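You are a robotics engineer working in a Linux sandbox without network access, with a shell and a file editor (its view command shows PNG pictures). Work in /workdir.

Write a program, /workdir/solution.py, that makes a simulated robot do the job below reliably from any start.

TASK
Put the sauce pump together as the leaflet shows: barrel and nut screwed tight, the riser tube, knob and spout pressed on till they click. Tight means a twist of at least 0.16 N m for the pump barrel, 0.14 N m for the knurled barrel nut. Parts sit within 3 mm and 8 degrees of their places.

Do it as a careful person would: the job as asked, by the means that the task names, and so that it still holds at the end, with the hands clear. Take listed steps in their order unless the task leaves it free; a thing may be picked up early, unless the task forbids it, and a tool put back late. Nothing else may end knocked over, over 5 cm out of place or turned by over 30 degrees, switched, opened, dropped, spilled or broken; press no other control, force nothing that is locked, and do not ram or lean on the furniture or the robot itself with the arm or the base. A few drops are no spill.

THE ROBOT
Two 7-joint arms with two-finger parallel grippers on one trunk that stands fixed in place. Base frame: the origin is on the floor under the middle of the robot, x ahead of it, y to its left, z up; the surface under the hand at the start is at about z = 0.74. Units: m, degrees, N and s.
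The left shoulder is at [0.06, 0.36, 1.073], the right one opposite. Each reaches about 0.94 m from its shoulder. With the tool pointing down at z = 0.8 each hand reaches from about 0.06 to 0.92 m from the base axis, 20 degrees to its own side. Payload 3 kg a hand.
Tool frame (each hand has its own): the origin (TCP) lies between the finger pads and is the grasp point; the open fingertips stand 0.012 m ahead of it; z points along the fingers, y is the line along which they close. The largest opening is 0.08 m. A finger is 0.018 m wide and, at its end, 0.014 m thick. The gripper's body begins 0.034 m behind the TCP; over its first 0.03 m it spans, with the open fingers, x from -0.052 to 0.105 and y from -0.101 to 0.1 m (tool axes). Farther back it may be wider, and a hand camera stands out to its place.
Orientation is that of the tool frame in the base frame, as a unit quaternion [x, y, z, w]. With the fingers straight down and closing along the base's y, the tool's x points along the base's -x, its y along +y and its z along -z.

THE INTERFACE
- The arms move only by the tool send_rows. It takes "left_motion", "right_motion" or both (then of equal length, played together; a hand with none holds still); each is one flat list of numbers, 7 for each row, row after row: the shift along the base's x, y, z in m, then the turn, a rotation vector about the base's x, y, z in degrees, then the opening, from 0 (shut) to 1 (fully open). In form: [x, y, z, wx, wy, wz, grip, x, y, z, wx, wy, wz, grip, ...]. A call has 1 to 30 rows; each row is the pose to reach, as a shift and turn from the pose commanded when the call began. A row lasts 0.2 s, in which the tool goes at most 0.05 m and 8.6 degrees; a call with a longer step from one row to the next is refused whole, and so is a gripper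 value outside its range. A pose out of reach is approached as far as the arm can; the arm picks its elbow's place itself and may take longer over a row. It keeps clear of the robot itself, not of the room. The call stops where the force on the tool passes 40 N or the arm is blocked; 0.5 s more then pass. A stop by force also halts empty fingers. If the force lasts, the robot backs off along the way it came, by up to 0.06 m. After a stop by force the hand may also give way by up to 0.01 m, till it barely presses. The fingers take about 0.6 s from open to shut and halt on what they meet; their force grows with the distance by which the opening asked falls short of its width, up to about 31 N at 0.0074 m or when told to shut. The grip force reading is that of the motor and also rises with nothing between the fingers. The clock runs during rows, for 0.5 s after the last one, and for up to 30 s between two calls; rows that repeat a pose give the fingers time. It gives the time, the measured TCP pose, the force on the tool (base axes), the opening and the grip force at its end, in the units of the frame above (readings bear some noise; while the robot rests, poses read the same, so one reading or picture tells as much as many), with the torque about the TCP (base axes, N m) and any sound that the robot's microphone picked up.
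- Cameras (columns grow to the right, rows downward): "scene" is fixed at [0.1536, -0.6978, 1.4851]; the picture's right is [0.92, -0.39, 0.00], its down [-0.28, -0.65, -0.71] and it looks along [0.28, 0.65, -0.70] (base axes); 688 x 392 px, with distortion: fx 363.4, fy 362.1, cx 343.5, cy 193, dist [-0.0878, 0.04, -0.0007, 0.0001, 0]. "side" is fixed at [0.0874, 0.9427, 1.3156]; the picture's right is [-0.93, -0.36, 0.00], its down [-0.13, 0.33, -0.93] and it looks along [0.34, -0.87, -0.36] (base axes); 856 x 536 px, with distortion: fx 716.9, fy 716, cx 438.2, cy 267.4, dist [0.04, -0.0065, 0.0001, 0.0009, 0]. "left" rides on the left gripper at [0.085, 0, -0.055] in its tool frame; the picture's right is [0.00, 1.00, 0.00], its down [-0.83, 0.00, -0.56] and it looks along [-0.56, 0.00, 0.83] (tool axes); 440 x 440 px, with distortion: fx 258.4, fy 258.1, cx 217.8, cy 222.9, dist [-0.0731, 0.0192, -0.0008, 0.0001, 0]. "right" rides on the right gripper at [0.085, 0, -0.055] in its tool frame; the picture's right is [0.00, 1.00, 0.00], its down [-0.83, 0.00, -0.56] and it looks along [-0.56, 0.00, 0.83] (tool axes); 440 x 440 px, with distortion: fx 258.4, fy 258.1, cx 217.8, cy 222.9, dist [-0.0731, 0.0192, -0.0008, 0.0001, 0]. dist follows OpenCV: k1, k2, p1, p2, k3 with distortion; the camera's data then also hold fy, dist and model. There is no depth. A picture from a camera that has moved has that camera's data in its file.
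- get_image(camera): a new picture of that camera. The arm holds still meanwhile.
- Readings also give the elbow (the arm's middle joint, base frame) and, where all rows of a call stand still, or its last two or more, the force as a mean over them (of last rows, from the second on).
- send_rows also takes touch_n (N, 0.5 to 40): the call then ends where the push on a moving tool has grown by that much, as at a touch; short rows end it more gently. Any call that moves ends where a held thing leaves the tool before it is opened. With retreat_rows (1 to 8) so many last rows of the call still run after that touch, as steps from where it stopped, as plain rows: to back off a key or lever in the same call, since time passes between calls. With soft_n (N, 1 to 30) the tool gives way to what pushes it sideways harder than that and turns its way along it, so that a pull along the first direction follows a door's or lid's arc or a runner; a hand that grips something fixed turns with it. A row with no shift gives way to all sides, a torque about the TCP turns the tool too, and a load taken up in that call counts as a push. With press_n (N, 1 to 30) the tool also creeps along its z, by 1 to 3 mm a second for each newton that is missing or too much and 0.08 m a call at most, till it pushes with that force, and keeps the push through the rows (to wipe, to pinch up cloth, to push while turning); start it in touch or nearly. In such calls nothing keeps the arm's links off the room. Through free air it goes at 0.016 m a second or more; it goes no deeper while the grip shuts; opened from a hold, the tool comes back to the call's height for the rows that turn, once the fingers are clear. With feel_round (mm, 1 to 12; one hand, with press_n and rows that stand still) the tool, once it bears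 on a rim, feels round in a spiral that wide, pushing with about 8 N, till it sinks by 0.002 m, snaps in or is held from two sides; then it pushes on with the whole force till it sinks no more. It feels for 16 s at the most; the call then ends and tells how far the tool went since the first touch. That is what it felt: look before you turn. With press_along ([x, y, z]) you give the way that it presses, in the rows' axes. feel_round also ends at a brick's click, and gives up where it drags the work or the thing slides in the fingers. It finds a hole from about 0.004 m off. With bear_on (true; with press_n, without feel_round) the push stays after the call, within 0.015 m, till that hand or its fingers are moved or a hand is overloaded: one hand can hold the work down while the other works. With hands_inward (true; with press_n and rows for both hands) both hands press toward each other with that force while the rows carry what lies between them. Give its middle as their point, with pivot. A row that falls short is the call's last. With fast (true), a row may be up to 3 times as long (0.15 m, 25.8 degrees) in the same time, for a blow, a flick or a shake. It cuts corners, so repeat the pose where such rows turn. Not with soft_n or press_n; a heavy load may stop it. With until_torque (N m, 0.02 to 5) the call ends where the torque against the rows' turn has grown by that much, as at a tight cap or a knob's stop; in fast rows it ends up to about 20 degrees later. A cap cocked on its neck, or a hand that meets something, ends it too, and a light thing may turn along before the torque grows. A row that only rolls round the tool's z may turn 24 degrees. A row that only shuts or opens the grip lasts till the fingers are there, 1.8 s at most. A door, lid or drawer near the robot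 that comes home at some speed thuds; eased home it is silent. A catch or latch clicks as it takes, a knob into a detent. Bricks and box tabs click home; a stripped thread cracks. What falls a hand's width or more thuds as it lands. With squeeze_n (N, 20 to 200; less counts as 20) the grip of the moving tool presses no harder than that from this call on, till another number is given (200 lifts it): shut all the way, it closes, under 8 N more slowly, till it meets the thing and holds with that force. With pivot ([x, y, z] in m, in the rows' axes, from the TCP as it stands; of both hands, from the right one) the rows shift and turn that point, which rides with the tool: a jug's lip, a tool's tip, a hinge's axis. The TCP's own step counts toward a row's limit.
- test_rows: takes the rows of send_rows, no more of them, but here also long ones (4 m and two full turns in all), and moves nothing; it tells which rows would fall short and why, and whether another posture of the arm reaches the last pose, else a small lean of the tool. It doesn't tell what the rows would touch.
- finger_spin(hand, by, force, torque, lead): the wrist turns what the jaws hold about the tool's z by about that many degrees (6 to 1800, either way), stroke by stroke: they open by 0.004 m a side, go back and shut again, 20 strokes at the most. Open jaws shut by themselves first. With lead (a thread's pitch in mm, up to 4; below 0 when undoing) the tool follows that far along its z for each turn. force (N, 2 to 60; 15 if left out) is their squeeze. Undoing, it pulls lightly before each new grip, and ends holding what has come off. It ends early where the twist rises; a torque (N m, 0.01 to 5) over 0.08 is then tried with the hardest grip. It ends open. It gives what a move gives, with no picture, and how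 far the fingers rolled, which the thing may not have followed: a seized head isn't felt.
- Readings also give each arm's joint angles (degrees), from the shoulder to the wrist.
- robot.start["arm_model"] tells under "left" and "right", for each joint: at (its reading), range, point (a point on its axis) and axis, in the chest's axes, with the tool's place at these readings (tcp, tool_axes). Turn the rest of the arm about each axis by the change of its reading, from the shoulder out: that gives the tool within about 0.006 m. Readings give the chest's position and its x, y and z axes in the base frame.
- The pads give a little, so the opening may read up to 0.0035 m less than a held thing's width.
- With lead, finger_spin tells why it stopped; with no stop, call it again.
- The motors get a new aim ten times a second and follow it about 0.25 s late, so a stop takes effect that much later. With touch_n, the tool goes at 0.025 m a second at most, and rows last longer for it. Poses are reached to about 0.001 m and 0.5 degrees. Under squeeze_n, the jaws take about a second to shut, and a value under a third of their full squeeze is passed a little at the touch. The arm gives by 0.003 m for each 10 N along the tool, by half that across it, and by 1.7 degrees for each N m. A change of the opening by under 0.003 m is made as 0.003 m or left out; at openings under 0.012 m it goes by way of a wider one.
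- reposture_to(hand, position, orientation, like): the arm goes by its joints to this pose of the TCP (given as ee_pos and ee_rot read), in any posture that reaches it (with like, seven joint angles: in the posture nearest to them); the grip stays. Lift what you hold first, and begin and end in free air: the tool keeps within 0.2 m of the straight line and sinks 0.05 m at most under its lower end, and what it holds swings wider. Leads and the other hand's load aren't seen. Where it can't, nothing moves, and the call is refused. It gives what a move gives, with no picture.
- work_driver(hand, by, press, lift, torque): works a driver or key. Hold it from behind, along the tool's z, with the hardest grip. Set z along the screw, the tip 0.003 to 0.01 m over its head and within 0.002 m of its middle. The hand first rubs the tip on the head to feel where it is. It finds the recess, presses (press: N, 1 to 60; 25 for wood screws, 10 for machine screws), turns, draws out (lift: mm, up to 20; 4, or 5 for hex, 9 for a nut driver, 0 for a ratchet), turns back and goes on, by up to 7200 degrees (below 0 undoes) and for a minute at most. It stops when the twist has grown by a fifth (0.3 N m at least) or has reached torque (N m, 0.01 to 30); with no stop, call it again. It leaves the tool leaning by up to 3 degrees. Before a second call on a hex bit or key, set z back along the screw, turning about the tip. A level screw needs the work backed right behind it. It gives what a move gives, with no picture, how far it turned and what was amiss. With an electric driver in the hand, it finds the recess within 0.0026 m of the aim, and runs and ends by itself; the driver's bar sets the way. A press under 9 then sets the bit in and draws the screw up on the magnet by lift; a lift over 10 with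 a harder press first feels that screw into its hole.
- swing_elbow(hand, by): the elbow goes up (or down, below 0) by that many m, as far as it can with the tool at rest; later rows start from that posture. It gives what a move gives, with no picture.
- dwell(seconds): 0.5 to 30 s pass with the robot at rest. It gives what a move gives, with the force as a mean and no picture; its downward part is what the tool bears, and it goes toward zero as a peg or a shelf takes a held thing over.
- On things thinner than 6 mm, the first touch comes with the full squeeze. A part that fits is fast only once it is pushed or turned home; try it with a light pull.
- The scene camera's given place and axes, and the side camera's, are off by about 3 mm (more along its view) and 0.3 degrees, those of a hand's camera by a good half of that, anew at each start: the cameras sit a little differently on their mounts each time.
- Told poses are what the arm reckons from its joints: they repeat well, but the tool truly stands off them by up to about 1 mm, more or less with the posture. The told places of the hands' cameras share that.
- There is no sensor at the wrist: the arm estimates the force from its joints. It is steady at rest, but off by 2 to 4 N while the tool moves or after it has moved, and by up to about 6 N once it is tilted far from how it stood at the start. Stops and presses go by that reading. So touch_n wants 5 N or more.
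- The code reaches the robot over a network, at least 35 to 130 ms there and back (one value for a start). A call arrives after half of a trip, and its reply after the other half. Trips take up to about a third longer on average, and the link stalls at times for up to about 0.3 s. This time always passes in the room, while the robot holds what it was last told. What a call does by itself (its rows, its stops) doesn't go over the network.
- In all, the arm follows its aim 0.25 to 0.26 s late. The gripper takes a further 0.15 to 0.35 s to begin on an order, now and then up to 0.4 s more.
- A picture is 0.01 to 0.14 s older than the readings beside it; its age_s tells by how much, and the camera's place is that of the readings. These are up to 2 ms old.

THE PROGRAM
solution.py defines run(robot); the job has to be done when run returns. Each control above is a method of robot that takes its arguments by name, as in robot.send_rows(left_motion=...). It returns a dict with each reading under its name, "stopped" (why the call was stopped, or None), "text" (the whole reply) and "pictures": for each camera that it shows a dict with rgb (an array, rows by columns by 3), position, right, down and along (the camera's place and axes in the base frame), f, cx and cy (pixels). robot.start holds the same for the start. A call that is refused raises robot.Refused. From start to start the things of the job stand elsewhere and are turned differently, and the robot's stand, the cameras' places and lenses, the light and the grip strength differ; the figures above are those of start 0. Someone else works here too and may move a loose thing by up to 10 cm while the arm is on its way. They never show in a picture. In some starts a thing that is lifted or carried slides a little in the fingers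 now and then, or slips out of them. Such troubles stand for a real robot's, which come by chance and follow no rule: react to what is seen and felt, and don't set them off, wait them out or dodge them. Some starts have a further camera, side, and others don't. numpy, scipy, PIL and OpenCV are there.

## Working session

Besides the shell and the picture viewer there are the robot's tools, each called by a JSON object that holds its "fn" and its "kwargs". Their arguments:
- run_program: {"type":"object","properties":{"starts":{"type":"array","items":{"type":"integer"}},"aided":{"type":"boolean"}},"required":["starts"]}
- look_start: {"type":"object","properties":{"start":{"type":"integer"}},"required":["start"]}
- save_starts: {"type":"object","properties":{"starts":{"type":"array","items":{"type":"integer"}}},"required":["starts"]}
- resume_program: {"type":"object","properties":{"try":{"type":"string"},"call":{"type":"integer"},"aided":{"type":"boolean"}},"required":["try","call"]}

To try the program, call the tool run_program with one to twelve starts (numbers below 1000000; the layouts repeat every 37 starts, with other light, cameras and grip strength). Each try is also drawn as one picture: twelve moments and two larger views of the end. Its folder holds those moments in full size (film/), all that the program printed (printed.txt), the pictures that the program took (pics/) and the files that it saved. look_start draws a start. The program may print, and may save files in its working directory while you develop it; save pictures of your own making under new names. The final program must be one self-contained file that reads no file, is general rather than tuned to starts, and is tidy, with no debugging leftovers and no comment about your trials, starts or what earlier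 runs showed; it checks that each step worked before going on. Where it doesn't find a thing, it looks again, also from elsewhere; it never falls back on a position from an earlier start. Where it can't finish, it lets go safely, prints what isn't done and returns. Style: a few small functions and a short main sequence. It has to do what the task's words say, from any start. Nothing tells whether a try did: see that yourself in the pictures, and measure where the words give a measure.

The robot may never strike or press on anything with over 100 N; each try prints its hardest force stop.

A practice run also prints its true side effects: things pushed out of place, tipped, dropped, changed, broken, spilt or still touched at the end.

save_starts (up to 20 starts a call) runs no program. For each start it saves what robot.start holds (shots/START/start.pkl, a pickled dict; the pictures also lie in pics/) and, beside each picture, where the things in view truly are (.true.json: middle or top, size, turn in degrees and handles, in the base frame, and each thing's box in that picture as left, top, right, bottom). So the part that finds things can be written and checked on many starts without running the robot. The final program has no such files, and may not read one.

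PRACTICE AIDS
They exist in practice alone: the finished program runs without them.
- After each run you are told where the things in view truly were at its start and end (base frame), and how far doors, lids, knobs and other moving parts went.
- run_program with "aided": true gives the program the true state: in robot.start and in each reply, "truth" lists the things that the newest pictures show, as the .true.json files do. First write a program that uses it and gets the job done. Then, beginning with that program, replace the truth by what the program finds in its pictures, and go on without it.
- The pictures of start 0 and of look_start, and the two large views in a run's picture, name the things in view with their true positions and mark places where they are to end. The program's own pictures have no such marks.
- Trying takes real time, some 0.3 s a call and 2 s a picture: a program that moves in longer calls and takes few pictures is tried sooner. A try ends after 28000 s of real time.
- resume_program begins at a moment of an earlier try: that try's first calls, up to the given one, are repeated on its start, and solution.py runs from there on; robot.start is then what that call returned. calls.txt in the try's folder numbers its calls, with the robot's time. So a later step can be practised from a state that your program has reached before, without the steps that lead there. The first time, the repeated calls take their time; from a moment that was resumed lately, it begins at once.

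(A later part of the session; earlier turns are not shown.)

```bash
cd /workdir; cat src/30_vision.py src/35_search.py
```

```text
# ---------------------------------------------------------------- seeing

FINE = (2, 2, 1.5, 1, 1, 0.7)
COARSE = (8, 6, 4, 3, 2, 1.5, 1, 1, 0.7)


def edge_points(image):
    """Sub-pixel places, normals and strengths of a colour picture's edges."""
    smooth = cv2.GaussianBlur(np.sqrt(image + 20) * 22, (0, 0), 0.8)
    gx, gy = (cv2.Scharr(smooth, cv2.CV_32F, dx, 1 - dx) / 32 for dx in (1, 0))
    a, b = (gx * gx - gy * gy).mean(2), 2 * (gx * gy).mean(2)
    strength, direction = np.sqrt(np.hypot(a, b)), np.arctan2(b, a) / 2
    nx, ny = np.cos(direction), np.sin(direction)
    v, u = np.indices(strength.shape, np.float32)
    ahead, behind = (cv2.remap(strength, u + s * nx, v + s * ny, cv2.INTER_CUBIC) for s in (1, -1))
    floor = max(1.2, 3 * np.percentile(strength, 35))
    peak = (strength > floor) & (strength >= ahead) & (strength > behind)
    offset = (ahead - behind)[peak] / (2 * (2 * strength - ahead - behind)[peak])
    normals = np.c_[nx[peak], ny[peak]]
    return np.c_[u[peak], v[peak]] + offset[:, None] * normals, normals, np.minimum(strength[peak] / (2 * floor), 1)


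def doubled(normals):
    """Directions with twice the angle, so that opposite ones are alike."""
    return np.stack([normals[..., 0] ** 2 - normals[..., 1] ** 2, 2 * normals[..., 0] * normals[..., 1]], -1)


class Picture:
    """An undistorted picture with its edges and the camera's pose; blockers are bodies in its way."""
    TWIST = 3.0

    def __init__(self, data, pose, blockers=()):
        self.pose, self.blockers = pose, list(blockers)
        self.focal, self.centre = data["f"], np.array([data["cx"], data["cy"]])
        lens = np.array([[data["f"], 0, data["cx"]], [0, data.get("fy", data["f"]), data["cy"]], [0, 0, 1]])
        ideal = np.array([[data["f"], 0, data["cx"]], [0, data["f"], data["cy"]], [0, 0, 1]])
        self.size = np.array(data["rgb"].shape[1::-1])
        maps = cv2.initUndistortRectifyMap(lens, np.array(data.get("dist", np.zeros(5)), float), None, ideal, tuple(self.size), cv2.CV_32FC1)
        self.image = cv2.remap(data["rgb"].astype(np.float32), *maps, cv2.INTER_CUBIC, borderMode=cv2.BORDER_REPLICATE).clip(0, 255)
        self.points, self.normals, self.strengths = edge_points(self.image)
        self.tree = cKDTree(np.c_[self.points, self.TWIST * doubled(self.normals)])

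    def project(self, points):
        local = carry(inverse(self.pose), points)
        return self.focal * local[..., :2] / np.maximum(local[..., 2:], 1e-3) + self.centre

    def shows(self, pixels, margin=3):
        return ((pixels > margin) & (pixels < self.size - 1 - margin)).all(-1)

    def sample(self, layer, points):
        """What a layer over the picture holds where the points are seen, and which of them are in the picture."""
        pixels = self.project(points)
        u, v = np.clip(pixels.round(), 0, self.size - 1).astype(int).T
        return layer[v, u], self.shows(pixels)

    def draw(self, edges):
        """Pixels and picture normals of edges."""
        pixels = self.project(edges[:, :3])
        along = unit(self.project(edges[:, :3] + 1e-4 * edges[:, 3:6]) - pixels)
        return pixels, along[:, ::-1] * (1, -1)

    def edges_of(self, solids, pose, others=()):
        """The edges of a body that this picture should show."""
        eye = self.pose[:3, 3]
        edges = outline_of(solids, pose, eye)
        edges = edges[self.shows(self.project(edges[:, :3]))]
        return edges[~hidden(edges[:, :3], eye, [(solids, pose), *self.blockers, *others])]

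    def cover(self, bodies):
        """The pixels that bodies take up."""
        mask = np.zeros(self.size[::-1], np.uint8)
        for solids, pose in bodies:
            for solid in solids:
                points = carry(pose, solid.skin(10 * MM))
                pixels = self.project(points[carry(inverse(self.pose), points)[:, 2] > 0.02])
                if len(pixels) > 2:
                    cv2.fillConvexPoly(mask, cv2.convexHull(pixels.round().astype(np.int32)), 1)
        return mask

    def colour(self, name):
        """The pixels of that colour, with the bright, pale parts of the picture taken as white."""
        image = cv2.GaussianBlur(self.image, (0, 0), 1) + 4
        pale = image[image[..., 2] < 1.15 * image[..., 0]]
        r, g, b = cv2.split(image / np.median(pale[pale.sum(1) >= np.percentile(pale.sum(1), 65)], 0))
        return {"blue": (b > 1.18 * g) & (b > 1.3 * r), "red": (r > 1.2 * g) & (b > 0.85 * g), "yellow": (b < 0.78 * g) & (r > 0.9 * g) & (g > 0.45),
                "green": (r < 0.85 * g) & (b < g), "black": (b < 1.3 * r) & (r < 1.15 * g) & (r + g + b < 1.6)}[name]

    def match(self, edges, reach):
        """For each model edge: its normal, how far along it the nearest like edge lies, and a weight."""
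        pixels, normals = self.draw(edges)
        _, nearest = self.tree.query(np.c_[pixels, self.TWIST * doubled(normals)])
        offset = self.points[nearest] - pixels
        across = (offset * normals).sum(1)
        aside = np.maximum(np.sqrt(np.maximum((offset ** 2).sum(1) - across ** 2, 0)) - 1, 0)
        skew = 1 - (self.normals[nearest] * normals).sum(1) ** 2
        weight = self.strengths[nearest] * np.exp(-(across ** 2 + aside ** 2) / (2 * reach ** 2) - skew / 0.1)
        return normals, across, weight

    def slopes(self, points, normals):
        """Pixels along the normal for each metre that a point moves."""
        local = carry(inverse(self.pose), points)
        depth = local[:, 2:]
        return self.focal / depth * np.c_[normals, -(normals * local[:, :2]).sum(1, keepdims=True) / depth] @ self.pose[:3, :3].T


def nudge(step):
    return shift(*step[:3]) @ turn(*np.degrees(step[3:]))


def leeway(sideways, up, tilt, spin):
    """How far a pose may be off, from millimetres and degrees."""
    return np.r_[np.array([sideways, sideways, up]) * MM, np.radians([tilt, tilt, spin])]


def fit(solids, guess, pictures, slack, others=(), reaches=FINE, pivot=None):
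    """Moves a model till its edges lie on those of the pictures; gives the pose and the share of edges that do.
    The slack is that of the model's middle, or else of the pivot, along the pivot's axes."""
    pivot = shift(*carry(guess, middle_of(solids))) if pivot is None else pivot
    axes = np.kron(np.eye(2), pivot[:3, :3])
    prior, pose, total = axes @ np.diag(slack ** -2) @ axes.T, guess, np.zeros(6)
    for index, reach in enumerate(reaches):
        if index % 3 == 0:
            own = [carry_edges(inverse(pose), picture.edges_of(solids, pose, others)) for picture in pictures]
        stiffness, pull, middle = prior, -prior @ total, pivot[:3, 3] + total[:3]
        for picture, edges in zip(pictures, own):
            edges = carry_edges(pose, edges)
            normals, across, weight = picture.match(edges, reach)
            slope = picture.slopes(edges[:, :3], normals)
            rows = np.c_[slope, np.cross(edges[:, :3] - middle, slope)]
            stiffness, pull = stiffness + 0.3 * (rows.T * weight) @ rows, pull + 0.3 * (rows.T * weight) @ across
        step = np.linalg.solve(stiffness, pull)
        pose, total = about(middle, nudge(step)) @ pose, total + step
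    return pose, agreement(solids, pose, pictures, others)


def best_fit(solids, guesses, *arguments, **options):
    return max((fit(solids, guess, *arguments, **options) for guess in guesses), key=lambda found: found[1], default=(None, 0))


def agreement(solids, pose, pictures, others=()):
    weights = np.concatenate([picture.match(picture.edges_of(solids, pose, others), 0.8)[2] for picture in pictures])
    return weights.sum() / (len(weights) + 10)


# ---------------------------------------------------------------- searching

class Clues:
    """The edges of a picture that no known body accounts for, as a map of their nearness for each direction."""
    DIRECTIONS, UNSEEN = 12, 0.08

    def __init__(self, picture, parts, fixtures, colour=None):
        self.picture, self.fixtures, self.nearness = picture, fixtures, {}
        self.unseen = grow(picture.cover(picture.blockers + parts), 2)
        self.unseen[[0, -1]] = self.unseen[:, [0, -1]] = True
        drawn = np.zeros_like(self.unseen)
        for solids, pose in fixtures:
            u, v = picture.project(picture.edges_of(solids[:1], pose)[:, :3]).round().astype(int).T
            drawn[v, u] = True
        wanted = ~self.unseen & (grow(picture.colour(colour), 3) if colour else ~grow(drawn, 2) & grow(~picture.colour("blue"), 2))
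        u, v = np.clip(picture.points.round(), 0, picture.size - 1).astype(int).T
        keep = wanted[v, u] & (picture.strengths > 0.6)
        direction = np.arctan2(picture.normals[:, 1], picture.normals[:, 0]) / np.pi * self.DIRECTIONS
        self.gaps = np.empty((self.DIRECTIONS, *wanted.shape), np.float32)
        for index in range(self.DIRECTIONS):
            alike = keep & (abs((direction - index + self.DIRECTIONS / 2) % self.DIRECTIONS - self.DIRECTIONS / 2) < 1.1)
            blank = np.ones(wanted.shape, np.uint8)
            blank[v[alike], u[alike]] = 0
            self.gaps[index] = cv2.distanceTransform(blank, cv2.DIST_L2, 3)

    def vote(self, places, radius):
        """For each place: whether an edge shows within the radius of it, and whether it is in view at all."""
        eye = self.picture.pose[:3, 3]
        gap, shown = self.picture.sample(np.where(self.unseen, -1, self.gaps.min(0)), places)
        shown &= (gap >= 0) & ~hidden(places, eye, [(solids[:1], pose) for solids, pose in self.fixtures])
        return shown & (gap < 4 + radius * self.picture.focal / np.linalg.norm(places - eye, axis=1)), shown

    def rate(self, edges, poses, reach):
        """For each pose, how much nearer its edges lie to like ones of the picture than chance would have it."""
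        if reach not in self.nearness:
            near = np.exp(-np.minimum(self.gaps / reach, 9) ** 2 / 2)
            self.nearness[reach] = np.where(self.unseen, np.float32(self.UNSEEN), near - 0.8 * cv2.blur(near.mean(0), (9, 9)))
        picture, edges = self.picture, edges.astype(np.float32)
        local = (inverse(picture.pose) @ poses).astype(np.float32)
        x, y, z = (local[:, i, :3] @ edges[:, :3].T + local[:, i, 3:] for i in range(3))
        tx, ty, tz = (local[:, i, :3] @ edges[:, 3:6].T for i in range(3))
        z = np.maximum(z, np.float32(0.01))
        normal = np.arctan2(x * tz - tx * z, ty * z - y * tz)
        scale = np.float32(picture.focal) / z
        u, v = (np.clip(scale * (a + edges[:, 6] * b) + np.float32(c + 0.5), 0, int(n - 1)).astype(np.int32)
                for a, b, c, n in zip((x, y), (np.cos(normal), np.sin(normal)), picture.centre, picture.size))
        direction = (normal * np.float32(self.DIRECTIONS / np.pi) + np.float32(self.DIRECTIONS + 0.5)).astype(np.int32) % self.DIRECTIONS
        return self.nearness[reach][direction, v, u].mean(1)


def grow(mask, pixels):
    return cv2.dilate(mask.astype(np.uint8), cv2.getStructuringElement(cv2.MORPH_ELLIPSE, (2 * pixels + 1,) * 2)) > 0


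def grid_round(centre, span, step):
    steps = np.arange(-span, span, step)
    return np.stack(np.meshgrid(centre[0] + steps, centre[1] + steps, TABLE_Z), -1).reshape(-1, 3)


def poses_at(places, turns):
    """Poses from places and rotation vectors in radians."""
    poses = np.tile(np.eye(4), (len(places), 1, 1))
    poses[:, :3, :3], poses[:, :3, 3] = Rotation.from_rotvec(turns).as_matrix(), places
    return poses


def resting_poses(solids, rolls, clues, centre, span, count):
    """Random poses in which a thing may rest round the centre, at places where the pictures show something."""
    corners, middle, grid = corners_of(solids), middle_of(solids), grid_round(centre, span, min(4 * MM, span / 20))
    poses, places_by_height, count = [np.zeros((0, 4, 4))], {}, count // len(rolls) // len(LEVELS)
    for roll, level in itertools.product(rolls, LEVELS):
        resting = turn(x=roll) @ shift(*-middle)
        height = level * MM - carry(resting, corners)[:, 2].min()
        key = round(height / (6 * MM))
        if key not in places_by_height:
            votes, views = sum(np.array(clue.vote(grid + UP * height, np.ptp(corners, axis=0).min() / 2), int) for clue in clues)
            places_by_height[key] = grid[(votes >= 2) & (votes > 0.7 * views)]
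        if len(places_by_height[key]):
            places = RANDOM.choice(places_by_height[key], count) + UP * height
            poses.append(poses_at(places, np.outer(RANDOM.uniform(0, 2 * np.pi, count), UP)) @ resting)
    return np.concatenate(poses)


def best_of(poses, scores, middle, count):
    """The best poses, with only a few of them alike."""
    order = np.argsort(-scores)[:50 * count]
    cells = np.c_[(poses[order, :2, :3] @ middle + poses[order, :2, 3]) / (20 * MM), 0.7 * poses[order, :3, 2]].round().astype(int)
    taken, chosen = collections.Counter(), []
    for index, cell in zip(order, map(tuple, cells)):
        taken[cell] += 1
        if taken[cell] <= max(1, count // 25):
            chosen.append(index)
    return poses[chosen[:count]]


def unrest(skin, poses, supports):
    """For each pose, how far it floats above its supports or sinks into them."""
    points = (poses[:, :3, :3] @ skin.T + poses[:, :3, 3:]).transpose(0, 2, 1)
    return abs(gaps(points.reshape(-1, 3), supports).reshape(points.shape[:2]).min(1))


def some_of(rows, count):
    return rows[np.linspace(0, len(rows) - 1, count).astype(int)]


def varied(poses, middle, slack, count):
    """So many random variations of each pose."""
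    poses = np.repeat(poses @ shift(*middle), count, 0)
    steps = RANDOM.normal(0, slack, (len(poses), 6))
    poses[:, :3, :3] = Rotation.from_rotvec(steps[:, 3:]).as_matrix() @ poses[:, :3, :3]
    poses[:, :3, 3] += steps[:, :3]
    return poses @ shift(*-middle)


def sketch_of(solids):
    """The edges of a thing as seen from anywhere: flanks, which always show, count double."""
    edges = np.vstack([carry_edges(solid.frame, solid.edges) for solid in solids])
    return np.repeat(edges, 1 + (edges[:, 6] != 0), 0)


def breed(solids, poses, clues, slack, supports=()):
    """The likeliest few poses of a thing: the given ones are rated, and the better ones varied again and again."""
    middle, edges = middle_of(solids), sketch_of(solids)
    skin = sparse(skin_of(solids, 3 * MM), 100)
    for reach, points, keep, spread in ((4, 24, 2000, 1), (3, 40, 800, 0.8), (3, 60, 400, 0.7), (2, 90, 200, 0.5), (1.5, 120, 100, 0.3), (1.5, 150, 6, 0)):
        scores = sum(clue.rate(some_of(edges, points), poses, reach) for clue in clues) / len(clues)
        if supports and len(poses):
            better = np.argsort(-scores)[:max(4 * keep, 1000)]
            poses, scores = poses[better], scores[better] - 0.03 * np.maximum(unrest(skin, poses[better], supports) / MM - reach, 0)
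        poses = best_of(poses, scores, middle, keep)
        if spread and len(poses):
            poses = np.concatenate([poses, varied(poses, middle, spread * slack, 9)])
    return poses


def blue_slabs(pictures):
    """Poses of the blue boards, from left to right."""
    grid = grid_round((0.6, 0), 0.7, 4 * MM) + UP * SLAB[1][2] * MM
    votes = sum(np.logical_and(*picture.sample(picture.colour("blue") & ~grow(picture.cover(picture.blockers), 2), grid)) * 1 for picture in pictures)
    side = round(np.sqrt(len(grid)))
    count, labels, stats, _ = cv2.connectedComponentsWithStats(cv2.morphologyEx((votes > 0).astype(np.uint8).reshape(side, side), cv2.MORPH_OPEN, np.ones((3, 3))))
    slabs = []
    for label in 1 + np.argsort(-stats[1:, cv2.CC_STAT_AREA])[:2]:
        (x, y), (length, width), spin = cv2.minAreaRect(grid[labels.ravel() == label, :2].astype(np.float32))
        if min(length, width) > 0.15:
            slabs.append(shift(x, y, TABLE_Z) @ turn(z=(spin + (90 if length > width else 180)) % 180 - 90))
    return sorted(slabs, key=lambda pose: -pose[1, 3])
```

```bash
cd /workdir; cat src/40_scene.py src/50_hands.py
```

```text
# ---------------------------------------------------------------- the scene

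class Scene:
    """What is known to be where. Mounted parts are kept in the block's frame and count as a part of it.
    A trace is the point where a part was lost; decoys are points where something else was taken for it."""

    def __init__(self):
        self.poses, self.mounted, self.traces, self.decoys = {"table": shift(z=TABLE_Z)}, {}, {}, collections.defaultdict(list)

    def solids(self, name):
        extra = self.mounted if name == "block" else {}
        return SHAPES[name] + [solid.moved(pose) for part, pose in extra.items() if part not in SUNK for solid in SHAPES[part]]

    def bodies(self, but=None):
        return [(self.solids(name), pose) for name, pose in self.poses.items() if name != but]

    def fixtures(self):
        return [(SHAPES[name], pose) for name, pose in self.poses.items() if name in FIXTURES]

    def parts(self, but=None):
        return [(self.solids(name), pose) for name, pose in self.poses.items() if name != but and name not in FIXTURES]

    def screens(self, but=None):
        """What may hide a part: the other parts and the boards' pegs."""
        return self.parts(but) + [(solids[1:], pose) for solids, pose in self.fixtures()]

    def last_known(self, name):
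        """The point on the table over which a thing was last known to be, or None."""
        point = self.poses[name][:3, 3] if name in self.poses else self.traces.get(name)
        return None if point is None else np.r_[point[:2], TABLE_Z]

    def place(self, name):
        return self.poses["block"] @ shift(0, PLACES[name].y * MM, PLACES[name].z * MM)

    def level(self):
        """A height that is clear of all parts."""
        return max([TABLE_Z + 0.15] + [top_of(*body) for body in self.parts()]) + 0.025

    def find(self, name, pictures, centre, span):
        """The likeliest pose of a part within the span round the centre, and the share of its edges that show."""
        solids, slack = self.solids(name), slack_of(name)
        masks = self.parts(name) + [(SHAPES["print"], pose) for key, pose in self.poses.items() if key == "leaflet"]
        clues = [Clues(picture, masks, self.fixtures(), COLOURS.get(name)) for picture in pictures]
        seeds = resting_poses(solids, ROLLS[name], clues, centre, span, 90000 if span > 0.1 else 20000)
        if name in self.poses:
            seeds = np.concatenate([seeds, varied(self.poses[name][None], middle_of(solids), 1.5 * slack, 3000)])
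        for decoy in self.decoys[name]:
            seeds = seeds[np.linalg.norm((seeds[:, :3] @ np.r_[middle_of(solids), 1] - decoy)[:, :2], axis=1) > 0.04 * (span > 0.1)]
        found = []
        for guess in breed(solids, seeds, clues, slack, self.fixtures()):
            pose, share = self.refine(name, guess, pictures)
            found.append((pose, share, np.mean([clue.rate(sketch_of(solids), pose[None], 1.5)[0] for clue in clues])))
        return max(found, key=lambda entry: entry[1] + entry[2], default=(None, 0, 0))[:2]

    def refine(self, name, guess, pictures, reaches=FINE):
        """Fits a part; one that stands nearly upright is taken to stand quite so."""
        solids, slack, screens = self.solids(name), slack_of(name) * (1, 1, 0.3, 0.5, 0.5, 1), self.screens(name)
        pose, share = fit(solids, guess, pictures, slack, screens, reaches)
        if name in ALIKE_AT_BOTH_ENDS and pose[2, 2] < 0:
            pose = pose @ about(middle_of(solids), DOWN)
        if 0.1 < angle(pose[:3, 2], UP) < 7:
            upright = about(carry(pose, middle_of(solids)), swing(pose[:3, 2], UP)) @ pose
            upright, upright_share = fit(solids, upright, pictures, slack * (1, 1, 1, 0.002, 0.002, 1), screens)
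            if upright_share > 0.9 * share:
                return upright, upright_share
        return pose, share


def slack_of(name):
    """Steps in place and turn that move a thing's edges about equally far."""
    degrees = np.degrees(6 * MM / np.linalg.norm(np.ptp(corners_of(SHAPES[name]), axis=0)))
    on_table = name in ("block", "leaflet")
    return leeway(3, 0.3 if on_table else 3, 0.01 if on_table or name in BALLS else degrees, degrees)


def find_leaflet(pictures, boards):
    """The leaflet stands behind the boards."""
    middle = np.mean([pose[:3, 3] for _, pose in boards], 0)
    places = middle + (0.25, 0, 0) + RANDOM.uniform(-0.25, 0.25, (100000, 3)) * (1, 1, 0)
    seeds = poses_at(places, np.outer(RANDOM.uniform(-0.5, 0.5, len(places)), UP))
    guesses = breed(SHAPES["leaflet"], seeds, [Clues(picture, boards, []) for picture in pictures], slack_of("leaflet"))
    return best_fit(SHAPES["leaflet"], guesses, pictures, slack_of("leaflet"))


# ---------------------------------------------------------------- the hands

PALM_SKIN = skin_of(PALM, 7 * MM)


def tool_at(x, y, z, lean_x=0.0, lean_y=0.0, yaw=0.0):
    return shift(x, y, z) @ turn(lean_x, lean_y) @ turn(z=yaw) @ DOWN


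@functools.lru_cache(None)
def finger_skin(millimetres):
    return skin_of(fingers(millimetres * MM), 3 * MM)


@functools.lru_cache(None)
def part_skin(name):
    return skin_of(SHAPES[name], 6 * MM)


def crowding(pose, opening, bodies):
    """A cost for the gripper's nearness to the bodies; endless if it might touch them."""
    tips = gaps(carry(pose, finger_skin(round(opening / MM))), bodies)
    if tips.min() < 1 * MM:
        return np.inf
    palm = gaps(carry(pose, PALM_SKIN), bodies).min()
    return np.exp(-tips / (4 * MM)).sum() / 10 + 6 * np.exp(-palm / (5 * MM)) if palm > 2.5 * MM else np.inf


class Link:
    """The robot, with its latest readings and the number of clicks heard."""

    def __init__(self, robot):
        self.robot, self.readings, self.clicks = robot, dict(robot.start), 0

    def call(self, control, **arguments):
        try:
            reply = getattr(self.robot, control)(**arguments)
        except self.robot.Refused as refusal:
            raise Trouble(f"the robot refused {control}: {refusal}") from refusal
        self.readings.update(reply)
        self.clicks += any(sound in str(reply.get("heard")) for sound in ("snap", "click"))
        return reply


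class Hand:
    """One arm with its gripper and camera. While it holds a part, hold is that part's pose in the tool frame."""
    ROLL_LIMIT, HOME_JOINTS = 156, [0, -47, 0, 155, 0, 72, -47]

    def __init__(self, link, scene, side):
        self.link, self.scene, self.side = link, scene, side
        self.sign = 1 if side == "left" else -1
        self.shoulder = np.array([0.06, 0.36 * self.sign, 1.073])
        self.aim, self.opening, self.lens, self.failures = self.pose, OPEN, CAMERA[:3, 3], []
        self.part = self.grasp = self.hold = None

    def read(self, key):
        return self.link.readings[f"{self.side}_{key}"]

    @property
    def pose(self):
        return poses_at([self.read("ee_pos")], [Rotation.from_quat(self.read("ee_rot")).as_rotvec()])[0]

    def skin(self):
        """Points on the gripper and what it holds, in the tool frame."""
        held = [carry(self.hold, part_skin(self.part))] if self.part else []
        return np.vstack([PALM_SKIN, finger_skin(round(max(self.opening, self.read("gripper_width")) / MM)), *held])

    def easy_yaw(self, point):
        """The tool's yaw at that point with the wrist in the middle of its range."""
        way = point - self.shoulder
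        return np.degrees(np.arctan2(way[1], way[0])) - 45 * self.sign

    def attitude(self, pose):
        """The arguments of tool_at for a pose, with the yaw that the wrist can take, and how far it rolls for that."""
        lean, easy = swing(-UP, pose[:3, 2]), self.easy_yaw(carry(pose, -0.1 * UP))
        roll = wrapped(heading(lean.T @ pose @ DOWN) - easy)
        return np.r_[pose[:3, 3], rotation_vector(lean)[:2], easy + roll], roll

    def strain(self, pose):
        """A cost for how awkward a pose is for the arm, and for being like one in which something went wrong."""
        roll, stretch = abs(self.attitude(pose)[1]), np.linalg.norm(carry(pose, -0.2 * UP) - self.shoulder)
        cost = (roll / 130) ** 4 + angle(pose[:3, 2], -UP) / 30 + np.exp((abs(stretch - 0.52) - 0.2) / 0.04)
        cost += 2 * sum(apart(pose, failure) < 0.1 and turn_between(pose, failure) < 20 for failure in self.failures)
        return cost if roll < self.ROLL_LIMIT else np.inf

    def between(self, start, goal, step=0.045, degrees=7.5):
        start, goal = self.attitude(start)[0], self.attitude(goal)[0]
        way = goal - start
        degrees = max(degrees, 20 * (abs(way[:5]).max() < 1e-6 and degrees > 5))
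        count = int(max(np.linalg.norm(way[:3]) / step, (np.linalg.norm(way[3:5]) + abs(way[5])) / degrees)) + 1
        return [tool_at(*start + way * (index + 1) / count) for index in range(count)]

    def corners(self, start, goal):
        """The way from one pose to another: up, across over all things, and down."""
        skin, across = self.skin()[::3], [start, *self.between(start, goal, 0.08, 20)]
        height = self.scene.level() - min((skin @ pose[2, :3]).min() for pose in across)
        while True:
            first, last = (shift(z=max(0, height - pose[2, 3])) @ pose for pose in (start, goal))
            rolled = tool_at(*self.attitude(first)[0][:5], self.attitude(last)[0][5])
            corners = [first, rolled, last] if max(first[2, 2], last[2, 2]) < -0.99 and self.strain(rolled) < np.inf else [first, last]
            poses = [pose for leg in zip(corners, corners[1:]) for pose in self.between(*leg, 0.04, 15)]
            if all(gaps(carry(pose, skin), self.scene.fixtures()).min() > 15 * MM for pose in poses):
                return [*corners, goal]
            height += 0.02

    def motion(self, poses):
        """The rows for these poses, with turns that count on beyond half a turn."""
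        rows, turned = [], np.zeros(3)
        for pose in poses:
            short = rotation_vector(pose @ inverse(self.aim))
            turned = min((short, short - 360 * unit(short)), key=lambda vector: np.linalg.norm(vector - turned))
            rows += [*(pose - self.aim)[:3, 3], *turned, self.opening / OPEN]
        return {f"{self.side}_motion": [float(value) for value in rows]}

    def passes(self, *corners):
        """Whether the arm can go in straight lines through these poses."""
        poses = [pose for start, end in zip((self.aim, *corners), corners) for pose in self.between(start, end, 0.5, 60)]
        return "every row is in reach" in self.link.call("test_rows", **self.motion(poses[:30]))["text"]

    def reaches(self, goal, *further):
        """Whether the arm can travel to the goal and go straight on through the further poses."""
        return self.passes(*self.corners(self.aim, goal), *further)

    def arrives(self, goal, *further):
        """Travels to the goal if it reaches it; tells whether it is there and can go on."""
        return self.reaches(goal, *further) and not self.follow(self.way(*self.corners(self.aim, goal))) and (not further or self.passes(*further))

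    def follow(self, poses, **options):
        """Goes through the poses; tells why it stopped early, if it did."""
        stopped = None
        while poses and not stopped:
            turned = np.cumsum([turn_between(a, b) for a, b in zip([self.aim, *poses], poses[:30])])
            now, poses = poses[:sum(turned < 175)], poses[sum(turned < 175):]
            reply = self.link.call("send_rows", **self.motion(now), **options)
            stopped = reply["stopped"] or ("out of reach" if "out of reach" in reply["text"] else None)
            self.aim = self.pose if stopped or "press_n" in options else now[-1]
        if self.part and not self.grips():
            part, self.part = self.part, None
            self.scene.traces[part] = self.pose[:3, 3]
            raise Trouble(f"the {part} left the {self.side} hand")
        return stopped

    def way(self, *corners, step=0.045):
        """The rows that lead in straight lines through the corners and come to rest."""
        legs = zip((self.aim, *corners), corners)
        return [pose for start, end in legs if not np.allclose(start, end) for pose in (*self.between(start, end, step), end)] + [corners[-1]]

    def move(self, *corners, step=0.045):
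        """Goes through free air."""
        stopped = self.follow(self.way(*corners, step=step))
        if stopped:
            raise Trouble(f"the {self.side} hand did not get through: {stopped}")

    def travel(self, goal):
        self.move(*self.corners(self.aim, goal))

    def settle(self, goal):
        """Goes to a pose close by and makes up for what the arm falls short of it."""
        for _ in range(2):
            self.aim = self.pose
            if apart(self.aim, goal) > 0.3 * MM or turn_between(self.aim, goal) > 0.3:
                self.move(goal)

    def creep(self, goal):
        """Goes slowly in a straight line to the goal or a touch; gives the way that is left."""
        way = unit(goal[:3, 3] - self.aim[:3, 3])
        while True:
            before = self.pose
            stopped = self.follow([*self.between(self.aim, goal, 2.5 * MM, 4), goal], touch_n=6)
            left = (goal - self.pose)[:3, 3] @ way
            if stopped == "out of reach":
                raise Trouble(f"the {self.side} hand is at the end of its reach")
            if stopped:
                self.aim = shift(*-left * way) @ goal
            if not stopped or apart(before, self.pose) < 1 * MM or left < 0.5 * MM:
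                return left

    def jaws(self, opening):
        self.opening = opening
        self.follow([self.aim])

    def grips(self):
        return abs(self.read("gripper_width") - self.opening) > 1.5 * MM

    def release(self, opening):
        self.part = None
        self.jaws(opening)

    def park(self):
        """Takes the hand out of the way, with the arm in an easy posture."""
        home = tool_at(0.36, 0.42 * self.sign, 1.1, yaw=-45 * self.sign)
        if apart(self.aim, home) < 0.01:
            return
        raised, *onward = self.corners(self.aim, home)
        if not self.passes(raised):
            raised = shift(*0.05 * unit(self.shoulder - raised[:3, 3]) * (1, 1, 0)) @ raised
        self.move(raised)
        if self.follow(self.way(*onward)) or abs(np.subtract(self.read("joint angles"), self.HOME_JOINTS)).max() > 35:
            quaternion = Rotation.from_matrix(home[:3, :3]).as_quat()
            self.link.call("reposture_to", hand=self.side, position=home[:3, 3].tolist(), orientation=quaternion.tolist(), like=self.HOME_JOINTS)
            self.aim = self.pose

    def look(self):
        data = self.link.call("get_image", camera=self.side)["pictures"][self.side]
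        axes = Rotation.from_matrix(np.c_[data["right"], data["down"], data["along"]])
        camera = poses_at([carry(self.pose, self.lens)], [axes.as_rotvec()])[0]
        return Picture(data, camera, [(fingers(self.read("gripper_width"), 1.5), self.pose)])

    def look_at(self, point, roll, height, aside=0.0):
        """A picture with the fingers pointing down from about that height over the point, moved aside toward the camera."""
        self.opening = self.opening if self.part else OPEN
        inward = unit((self.shoulder - point) * (1, 1, 0))
        for place in point + height * UP + np.outer((0, 0.05, 0.1, 0.2), inward):
            pose = tool_at(*place, yaw=self.easy_yaw(place) + roll) @ shift(x=aside)
            while gaps(carry(pose, self.skin()), self.scene.bodies()).min() < 20 * MM:
                pose = shift(z=0.01) @ pose
            if self.arrives(pose):
                return self.look()
        raise Trouble(f"the {self.side} hand can't look at {point.round(2)}")

    def calibrate(self, pictures):
        """Finds where the lens really sits from where the pictures show the open fingers, and corrects the pictures."""
        last, tool = pictures[-1], self.pose
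        data = {"rgb": np.mean([picture.image for picture in pictures], 0), "f": last.focal, "cx": last.centre[0], "cy": last.centre[1]}
        blend = Picture(data, inverse(tool) @ last.pose)
        guesses = [shift(*np.array(offset) * MM) for offset in itertools.product(range(-6, 7), range(-5, 6), range(-4, 5, 2))]
        guesses.sort(key=lambda guess: -blend.match(carry_edges(guess, PAD_EDGES[0].edges), 1.5)[2].sum())
        offset = best_fit(PAD_EDGES, guesses[:4], [blend], leeway(2, 2, 0.01, 0.01))[0][:3, 3]
        self.lens = self.lens - offset
        for picture in pictures:
            picture.pose = picture.pose @ shift(*-offset @ CAMERA[:3, :3])
```

```bash
cd /workdir; cat src/55_looking.py src/60_grasps.py
```

```text
# ---------------------------------------------------------------- finding things

GLIMPSED, RECOGNISED = 0.18, 0.25


class Cell:
    """The two hands and the scene before them."""

    def __init__(self, robot):
        self.link, self.scene = Link(robot), Scene()
        self.hands = [Hand(self.link, self.scene, side) for side in HANDS]
        self.active = self.hands[0]

    def other(self, hand):
        return self.hands[hand is self.hands[0]]

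    def use(self, hand):
        self.other(hand).park()
        self.active = hand
        return hand

    def stand_back(self):
        for hand in sorted(self.hands, key=lambda hand: bool(hand.part)):
            hand.park()

    def nearer(self, point):
        """The hand on the point's side of the gap between the boards."""
        return self.hands[int(point[1] < np.mean([self.scene.poses[board][1, 3] for board in BOARDS]))]

    def observer(self, point):
        hand = self.nearer(point)
        return self.use(self.other(hand) if hand.part else hand)


def look_round(hand, centre):
    return [hand.look_at(centre, roll * hand.sign, 0.25, 0.06) for roll in (110, 20, -70, -140)]


def find_boards(cell):
    """Looks over the table till both boards show; gives each hand's pictures."""
    pictures = [[], []]
    for x, y in ((0.42, 0.25), (0.3, 0.4), (0.55, 0.2)):
        for hand, own in zip(cell.hands, pictures):
            hand.travel(tool_at(x, y * hand.sign - 0.05, 1.12))
            own.append(hand.look())
        slabs = blue_slabs(sum(pictures, []))
        if len(slabs) == len(BOARDS):
            cell.scene.poses.update(zip(BOARDS, slabs))
            return pictures
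    raise Trouble("the boards are not to be seen")


def survey(cell):
    """Calibrates the hand cameras and finds the boards, the leaflet and all parts that show."""
    scene, pictures = cell.scene, find_boards(cell)
    for hand, board, own in zip(cell.hands, BOARDS, pictures):
        own += look_round(cell.use(hand), scene.poses[board][:3, 3])
        hand.calibrate(own)
        scene.poses[board] = fit(SHAPES[board][:1], scene.poses[board], own, leeway(10, 0.3, 0.01, 3), reaches=COARSE)[0]
    leaflet, share = find_leaflet(pictures[0][:-2] + pictures[1][:-2], scene.fixtures()[1:])
    if share > 0.25:
        scene.poses["leaflet"] = leaflet
    for (board, names), own in zip(BOARDS.items(), pictures):
        for name in names:
            spot(scene, name, own, scene.poses[board][:3, 3])


def spot(scene, name, pictures, centre):
    pose, share = scene.find(name, pictures, centre, 0.33)
    if share > GLIMPSED:
        scene.poses[name] = pose
    return share > GLIMPSED


def inspect(cell, name, roll=0):
    """Looks at a thing from close by; gives the pictures if it is about where it was thought to be."""
    scene = cell.scene
    middle = carry(scene.poses[name], middle_of(scene.solids(name)))
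    hand = cell.observer(middle)
    pictures = [hand.look_at(middle, (roll + side) * hand.sign, 0.07) for side in (-50, 50)]
    pose, share = scene.find(name, pictures, middle, 0.035)
    if share > RECOGNISED:
        scene.poses[name] = pose
        return pictures
    scene.decoys[name].append(middle)


def missing(scene, name, pictures):
    """Whether pictures that should show a part don't."""
    solids, screens = scene.solids(name), scene.screens(name)
    shown = [picture for picture in pictures if len(picture.edges_of(solids, scene.poses[name], screens)) > 20]
    return len(shown) > 2 and scene.refine(name, scene.poses[name], shown)[1] < 0.18


def locate(cell, name):
    """Finds a thing where it was, else round there, else anywhere on the table; gives close pictures of it."""
    scene = cell.scene
    pictures = name in scene.poses and inspect(cell, name)
    boards = [scene.poses[board][:3, 3] for board in sorted(BOARDS, key=lambda board: name not in BOARDS[board])]
    centres = [scene.last_known(name), *boards, *(np.mean(boards, 0) + (x, y, 0) for x, y in itertools.product((-0.12, 0.12), (0, 0.4, -0.4)))]
    for centre, roll in zip([centre for centre in centres if centre is not None], itertools.cycle((0, 80, -80))):
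        if pictures:
            break
        around = look_round(cell.observer(centre), centre)
        moved = [part for part in PLACES if part != name and part in scene.poses and missing(scene, part, around)]
        for part in moved:
            scene.traces[part] = scene.poses.pop(part)[:3, 3]
        found = spot(scene, name, around, centre)
        for part in moved:
            spot(scene, part, around, centre)
        pictures = found and inspect(cell, name, roll)
    if not pictures:
        raise Trouble(f"the {name} is not to be found")
    return pictures


def mate_of(scene, name):
    """The solids and pose of what a part goes onto."""
    mate = PLACES[name].mate
    return SHAPES[mate], scene.poses["block"] @ scene.mounted.get(mate, np.eye(4))


def measure_block(scene, pictures, held=()):
    """Fits the assembly to close pictures; tells whether it is about where it was."""
    pose, share = fit(scene.solids("block"), scene.poses["block"], pictures, leeway(2, 0.3, 0.01, 1), [*held, *scene.screens("block")], COARSE[2:])
    if share > RECOGNISED and apart(pose, scene.poses["block"]) < 6 * MM:
        scene.poses["block"] = pose
        return True
    return False


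def study(cell, hand):
    """Measures the assembly with an empty hand, and looks for it if it has gone."""
    scene = cell.scene
    if "block" in scene.poses:
        top = np.r_[carry(scene.poses["block"], (0, -SOCKET_GAP * MM / 2, 0))[:2], top_of(scene.solids("block"), scene.poses["block"])]
        if measure_block(scene, [cell.use(hand).look_at(top, roll * hand.sign, 0.05, -0.02) for roll in (50, -50)]):
            return
    locate(cell, "block")


def height_in_place(cell, name):
    """How far above its place the part is seen in the assembly, or None if it isn't."""
    scene, hand = cell.scene, cell.active
    for roll in (0, 90, -90):
        top = np.r_[scene.place(name)[:2, 3], top_of(SHAPES[name], scene.place(name))]
        picture = hand.look_at(top, roll * hand.sign, 0.06, -0.07 if name in SUNK else 0)
        measure_block(scene, [picture], [(SHAPES[name], scene.place(name))])
        guesses = [shift(z=lift) @ scene.place(name) for lift in np.linspace(0, THREAD_LENGTH, 3 if name in SCREWED else 1)]
        pose, share = best_fit(SHAPES[name], guesses, [picture], leeway(0.7, 1, 0.01, 1), scene.screens(name))
        offset = (pose - scene.place(name))[:3, 3]
        if share > RECOGNISED and np.hypot(*offset[:2]) < 3 * MM:
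            return offset[2]


# ---------------------------------------------------------------- choosing grasps
# A handle is a round stretch of a part that the jaws can close on (or open into). The tool may spin round it, be pitched
# from along it to across it, and stand back from it. A grasp that is pitched across can't set the part in; it serves to hand it over.

Handle = collections.namedtuple("Handle", "frame width pitches backs spins inside", defaults=(None, None))
Grasp = collections.namedtuple("Grasp", "pose frame width ready shut final cost")
ALONG, ASLANT, ACROSS = (0, 15, -15), (0, 15, -15, 30, -30, 42, -42, 54, -54), (90, -90, 72, -72, 108, -108)
STANDOFF = 0.04


def up_by(millimetres, y=0):
    return shift(0, y * MM, millimetres * MM)


HANDLES = {
    "large ball": [Handle(up_by(11), 22, (0,), (8,))],
    "small ball": [Handle(up_by(8), 16, (0,), (8,))],
    "seal": [Handle(up_by(5), 3, (0,), (12,), inside=(0, 7))],
    "barrel": [Handle(up_by(81), 40, ALONG, (6,)), Handle(up_by(35), 40, ACROSS, (0, 4))],
    "riser": [Handle(up_by(112), 22, ALONG, (0,)), *(Handle(up_by(z), 22, ACROSS, (1, 4, 7)) for z in (55, 30))],
    "lid": [Handle(up_by(8, -29), 70.5, (0,), (8,), (90, 270), (60, 80))],
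    "spring": [Handle(up_by(44), 31.5, ALONG, (6,)), Handle(up_by(15), 31.5, ACROSS, (0, 4))],
    "plunger": [Handle(up_by(85), 13.6, ALONG, (3,)), *(Handle(up_by(z), 13.6, ACROSS, (2, 5, 8)) for z in (45, 30))],
    "nut": [Handle(up_by(9), 49.6, ASLANT, (7, 9))],
    "yellow collar": [Handle(up_by(6), 29.4, ASLANT, (8.5, 10.5))],
    "green collar": [Handle(up_by(6), 29.4, ASLANT, (8.5, 10.5))],
    "knob": [Handle(up_by(9), 37.5, ASLANT, (8, 10))],
    "spout": [Handle(up_by(18), 23.6, ALONG, (7,), (0, 180, 12, -12, 168, 192)),
              *(Handle(up_by(20.1) @ shift(x=-11 * MM) @ turn(y=-82) @ up_by(z), 11.2, ACROSS, (4, 6.5, 9)) for z in (50, 40))],
}


def grasps_of(name, pose):
    """All grasps of a part that lies in that pose, in the part's frame."""
    for handle in HANDLES[name]:
        level = np.degrees(np.arctan2(*(pose @ handle.frame)[2, 1::-1]))
        openings = [handle.inside] if handle.inside else [(handle.width + room, 0) for room in (16, 8)]
        for spin, pitch, back, (ready, shut) in itertools.product(handle.spins or level + np.arange(0, 360, 15), handle.pitches, handle.backs, openings):
            frame, final = handle.frame @ turn(z=spin), abs(pitch) < 60
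            cost = (abs(pitch) / 10 if final else 5 + abs(abs(pitch) - 90) / 40) + (back - handle.backs[0]) / 3 + 1.5 * (ready < openings[0][0])
            yield Grasp(frame @ turn(y=-pitch) @ DOWN @ up_by(-back), frame, handle.width * MM, ready * MM, shut * MM, final, cost)


def loose_opening(grasp):
    """The opening that lets the part go."""
    return grasp.ready if grasp.shut else grasp.width + 6 * MM


def standing_off(tool, distance=STANDOFF):
    return tool @ shift(z=-distance)


def unlike_each_other(options, count):
    """The cheapest of the options (cost, hand, tool pose, ...), leaving out those much like a cheaper one."""
    taken = []
    for option in sorted((option for option in options if option[0] < np.inf), key=lambda option: option[0]):
        if all(option[1] is not hand or turn_between(option[2], tool) > 12 for hand, tool in taken):
            taken.append((option[1], option[2]))
            yield option[1:]
            if len(taken) == count:
                return


def setting_in(name, place, hold):
    """The tool's pose at the end of setting a part in, before any turning."""
    tool = shift(z=THREAD_LENGTH * (name in SCREWED)) @ place @ inverse(hold)
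    return shift(z=max(0, TABLE_Z + PLACES[name].lowest * MM - tool[2, 3])) @ tool


def hovering(scene, name, tool, hold):
    """That pose raised till the part is just over its mate."""
    return shift(z=top_of(*mate_of(scene, name)) + 12 * MM - (tool @ hold)[2, 3]) @ tool


def settings(hand, name, grasp, hold):
    """The turns about its own axis with which the hand may set the part in, each with the tool's pose, the easiest first."""
    scene, options = hand.scene, []
    for spin in [turn(z=spin) for spin in range(0, 1 if name in KEYED else 360, 15)]:
        tool = setting_in(name, scene.place(name) @ spin, hold)
        cost = hand.strain(tool) + crowding(tool, max(loose_opening(grasp), grasp.width), scene.bodies(name))
        options.append((cost, hand, tool, spin))
    return [(spin, tool) for _, tool, spin in unlike_each_other(options, 8)]


def meetings(giver, taker, name, held, hold):
    """The giver's poses and the taker's grasps for handing a part over, the easiest first."""
    giving, options = [(PALM + fingers(held.ready), np.eye(4))], []
    for grasp in grasps_of(name, hold):
        taken = hold @ grasp.pose
        cost = grasp.cost + crowding(taken, grasp.ready, giving) if grasp.final and grasp.cost < 1.6 else np.inf
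        if cost == np.inf or name in KEYED and not settings(taker, name, grasp, inverse(grasp.pose)):
            continue
        for slew, spin in itertools.product((0, 30, -30), range(0, 360, 20)):
            toward = carry(turn(z=slew), (0, -giver.sign, 0))
            pose = turn(*toward * spin) @ swing(UP - taken[:3, 2], toward)
            if max(pose[2, 2], (pose @ taken)[2, 2]) < 0.1:
                lowest = min(carry(tool, PALM_SKIN[::10])[:, 2].min() for tool in (pose, pose @ taken))
                pose = shift(0.58, 0, giver.scene.level() - min(lowest, -0.08)) @ pose
                askew = sum(abs(tool[0, 2] - 0.15) for tool in (pose, pose @ taken))
                options.append((cost + giver.strain(pose) + taker.strain(pose @ taken) + 2 * askew, taker, pose @ taken, pose, grasp))
    return [(pose, grasp) for _, _, pose, grasp in unlike_each_other(options, 12)]


def choose_pick(cell, name):
    """The hand, tool pose and grasp for picking a part up so that it can then be set in."""
    scene, options = cell.scene, []
    found, bodies = scene.poses[name], scene.bodies(name)
    for pose in [found] + [found @ about(middle_of(SHAPES[name]), DOWN)] * (name in ALIKE_AT_BOTH_ENDS):
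        for grasp in grasps_of(name, pose):
            tool = pose @ grasp.pose
            if angle(tool[:3, 2], -UP) < 50:
                cost = grasp.cost + crowding(tool, grasp.ready, bodies)
                options += [(cost + hand.strain(tool) + 4 * (hand is not cell.nearer(tool[:3, 3])), hand, tool, grasp) for hand in cell.hands]
    for hand, tool, grasp in unlike_each_other(options, 25):
        hold = inverse(grasp.pose)
        if crowding(standing_off(tool), grasp.ready, bodies) < np.inf:
            onward = settings(hand, name, grasp, hold) if grasp.final else meetings(hand, cell.other(hand), name, grasp, hold)
            if onward and cell.use(hand).reaches(standing_off(tool), tool):
                return hand, tool, grasp
    raise Trouble(f"there is no way to grasp the {name}")


def go_to_stroke(cell, name):
    """Brings a hand to the longest stroke that turns a screwed part clockwise; gives it, the tool poses and the opening for the way back."""
    handle, place = HANDLES[name][0], shift(z=THREAD_LENGTH / 2) @ cell.scene.place(name)
    grips = [up_by(91) @ DOWN] if name == "barrel" else [up_by(15) @ turn(y=pitch) @ DOWN @ up_by(-6) for pitch in (44, -44)]
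    opening, bodies = (handle.width + 9) * MM, cell.scene.bodies(name)
    rounds = [(hand, [place @ turn(z=-spin) @ grip for spin in range(0, 360, 6)]) for hand in cell.hands for grip in grips]
    costs = [[crowding(tool, opening, bodies) + hand.strain(tool) + 0.5 * (hand is not cell.active) for tool in tools] for hand, tools in rounds]
    for count in (36, 24, 18, 12)[name != "barrel":]:
        options = []
        for ((hand, tools), cost), first in itertools.product(zip(rounds, costs), range(0, 60, 2)):
            arc = np.arange(first, first + count) % 60
            stroke = [shift(z=-THREAD_PITCH * step / 60) @ tools[index] for step, index in enumerate(arc)]
            options.append((np.take(cost, arc).mean(), hand, stroke[0], stroke))
        for hand, _, stroke in unlike_each_other(options, 8):
            cell.use(hand).opening = opening
            if hand.arrives(standing_off(stroke[0]), *stroke[::4], stroke[-1], *stroke[::-4]):
                return hand, stroke, opening
    raise Trouble(f"there is no way to turn the {name}")
```

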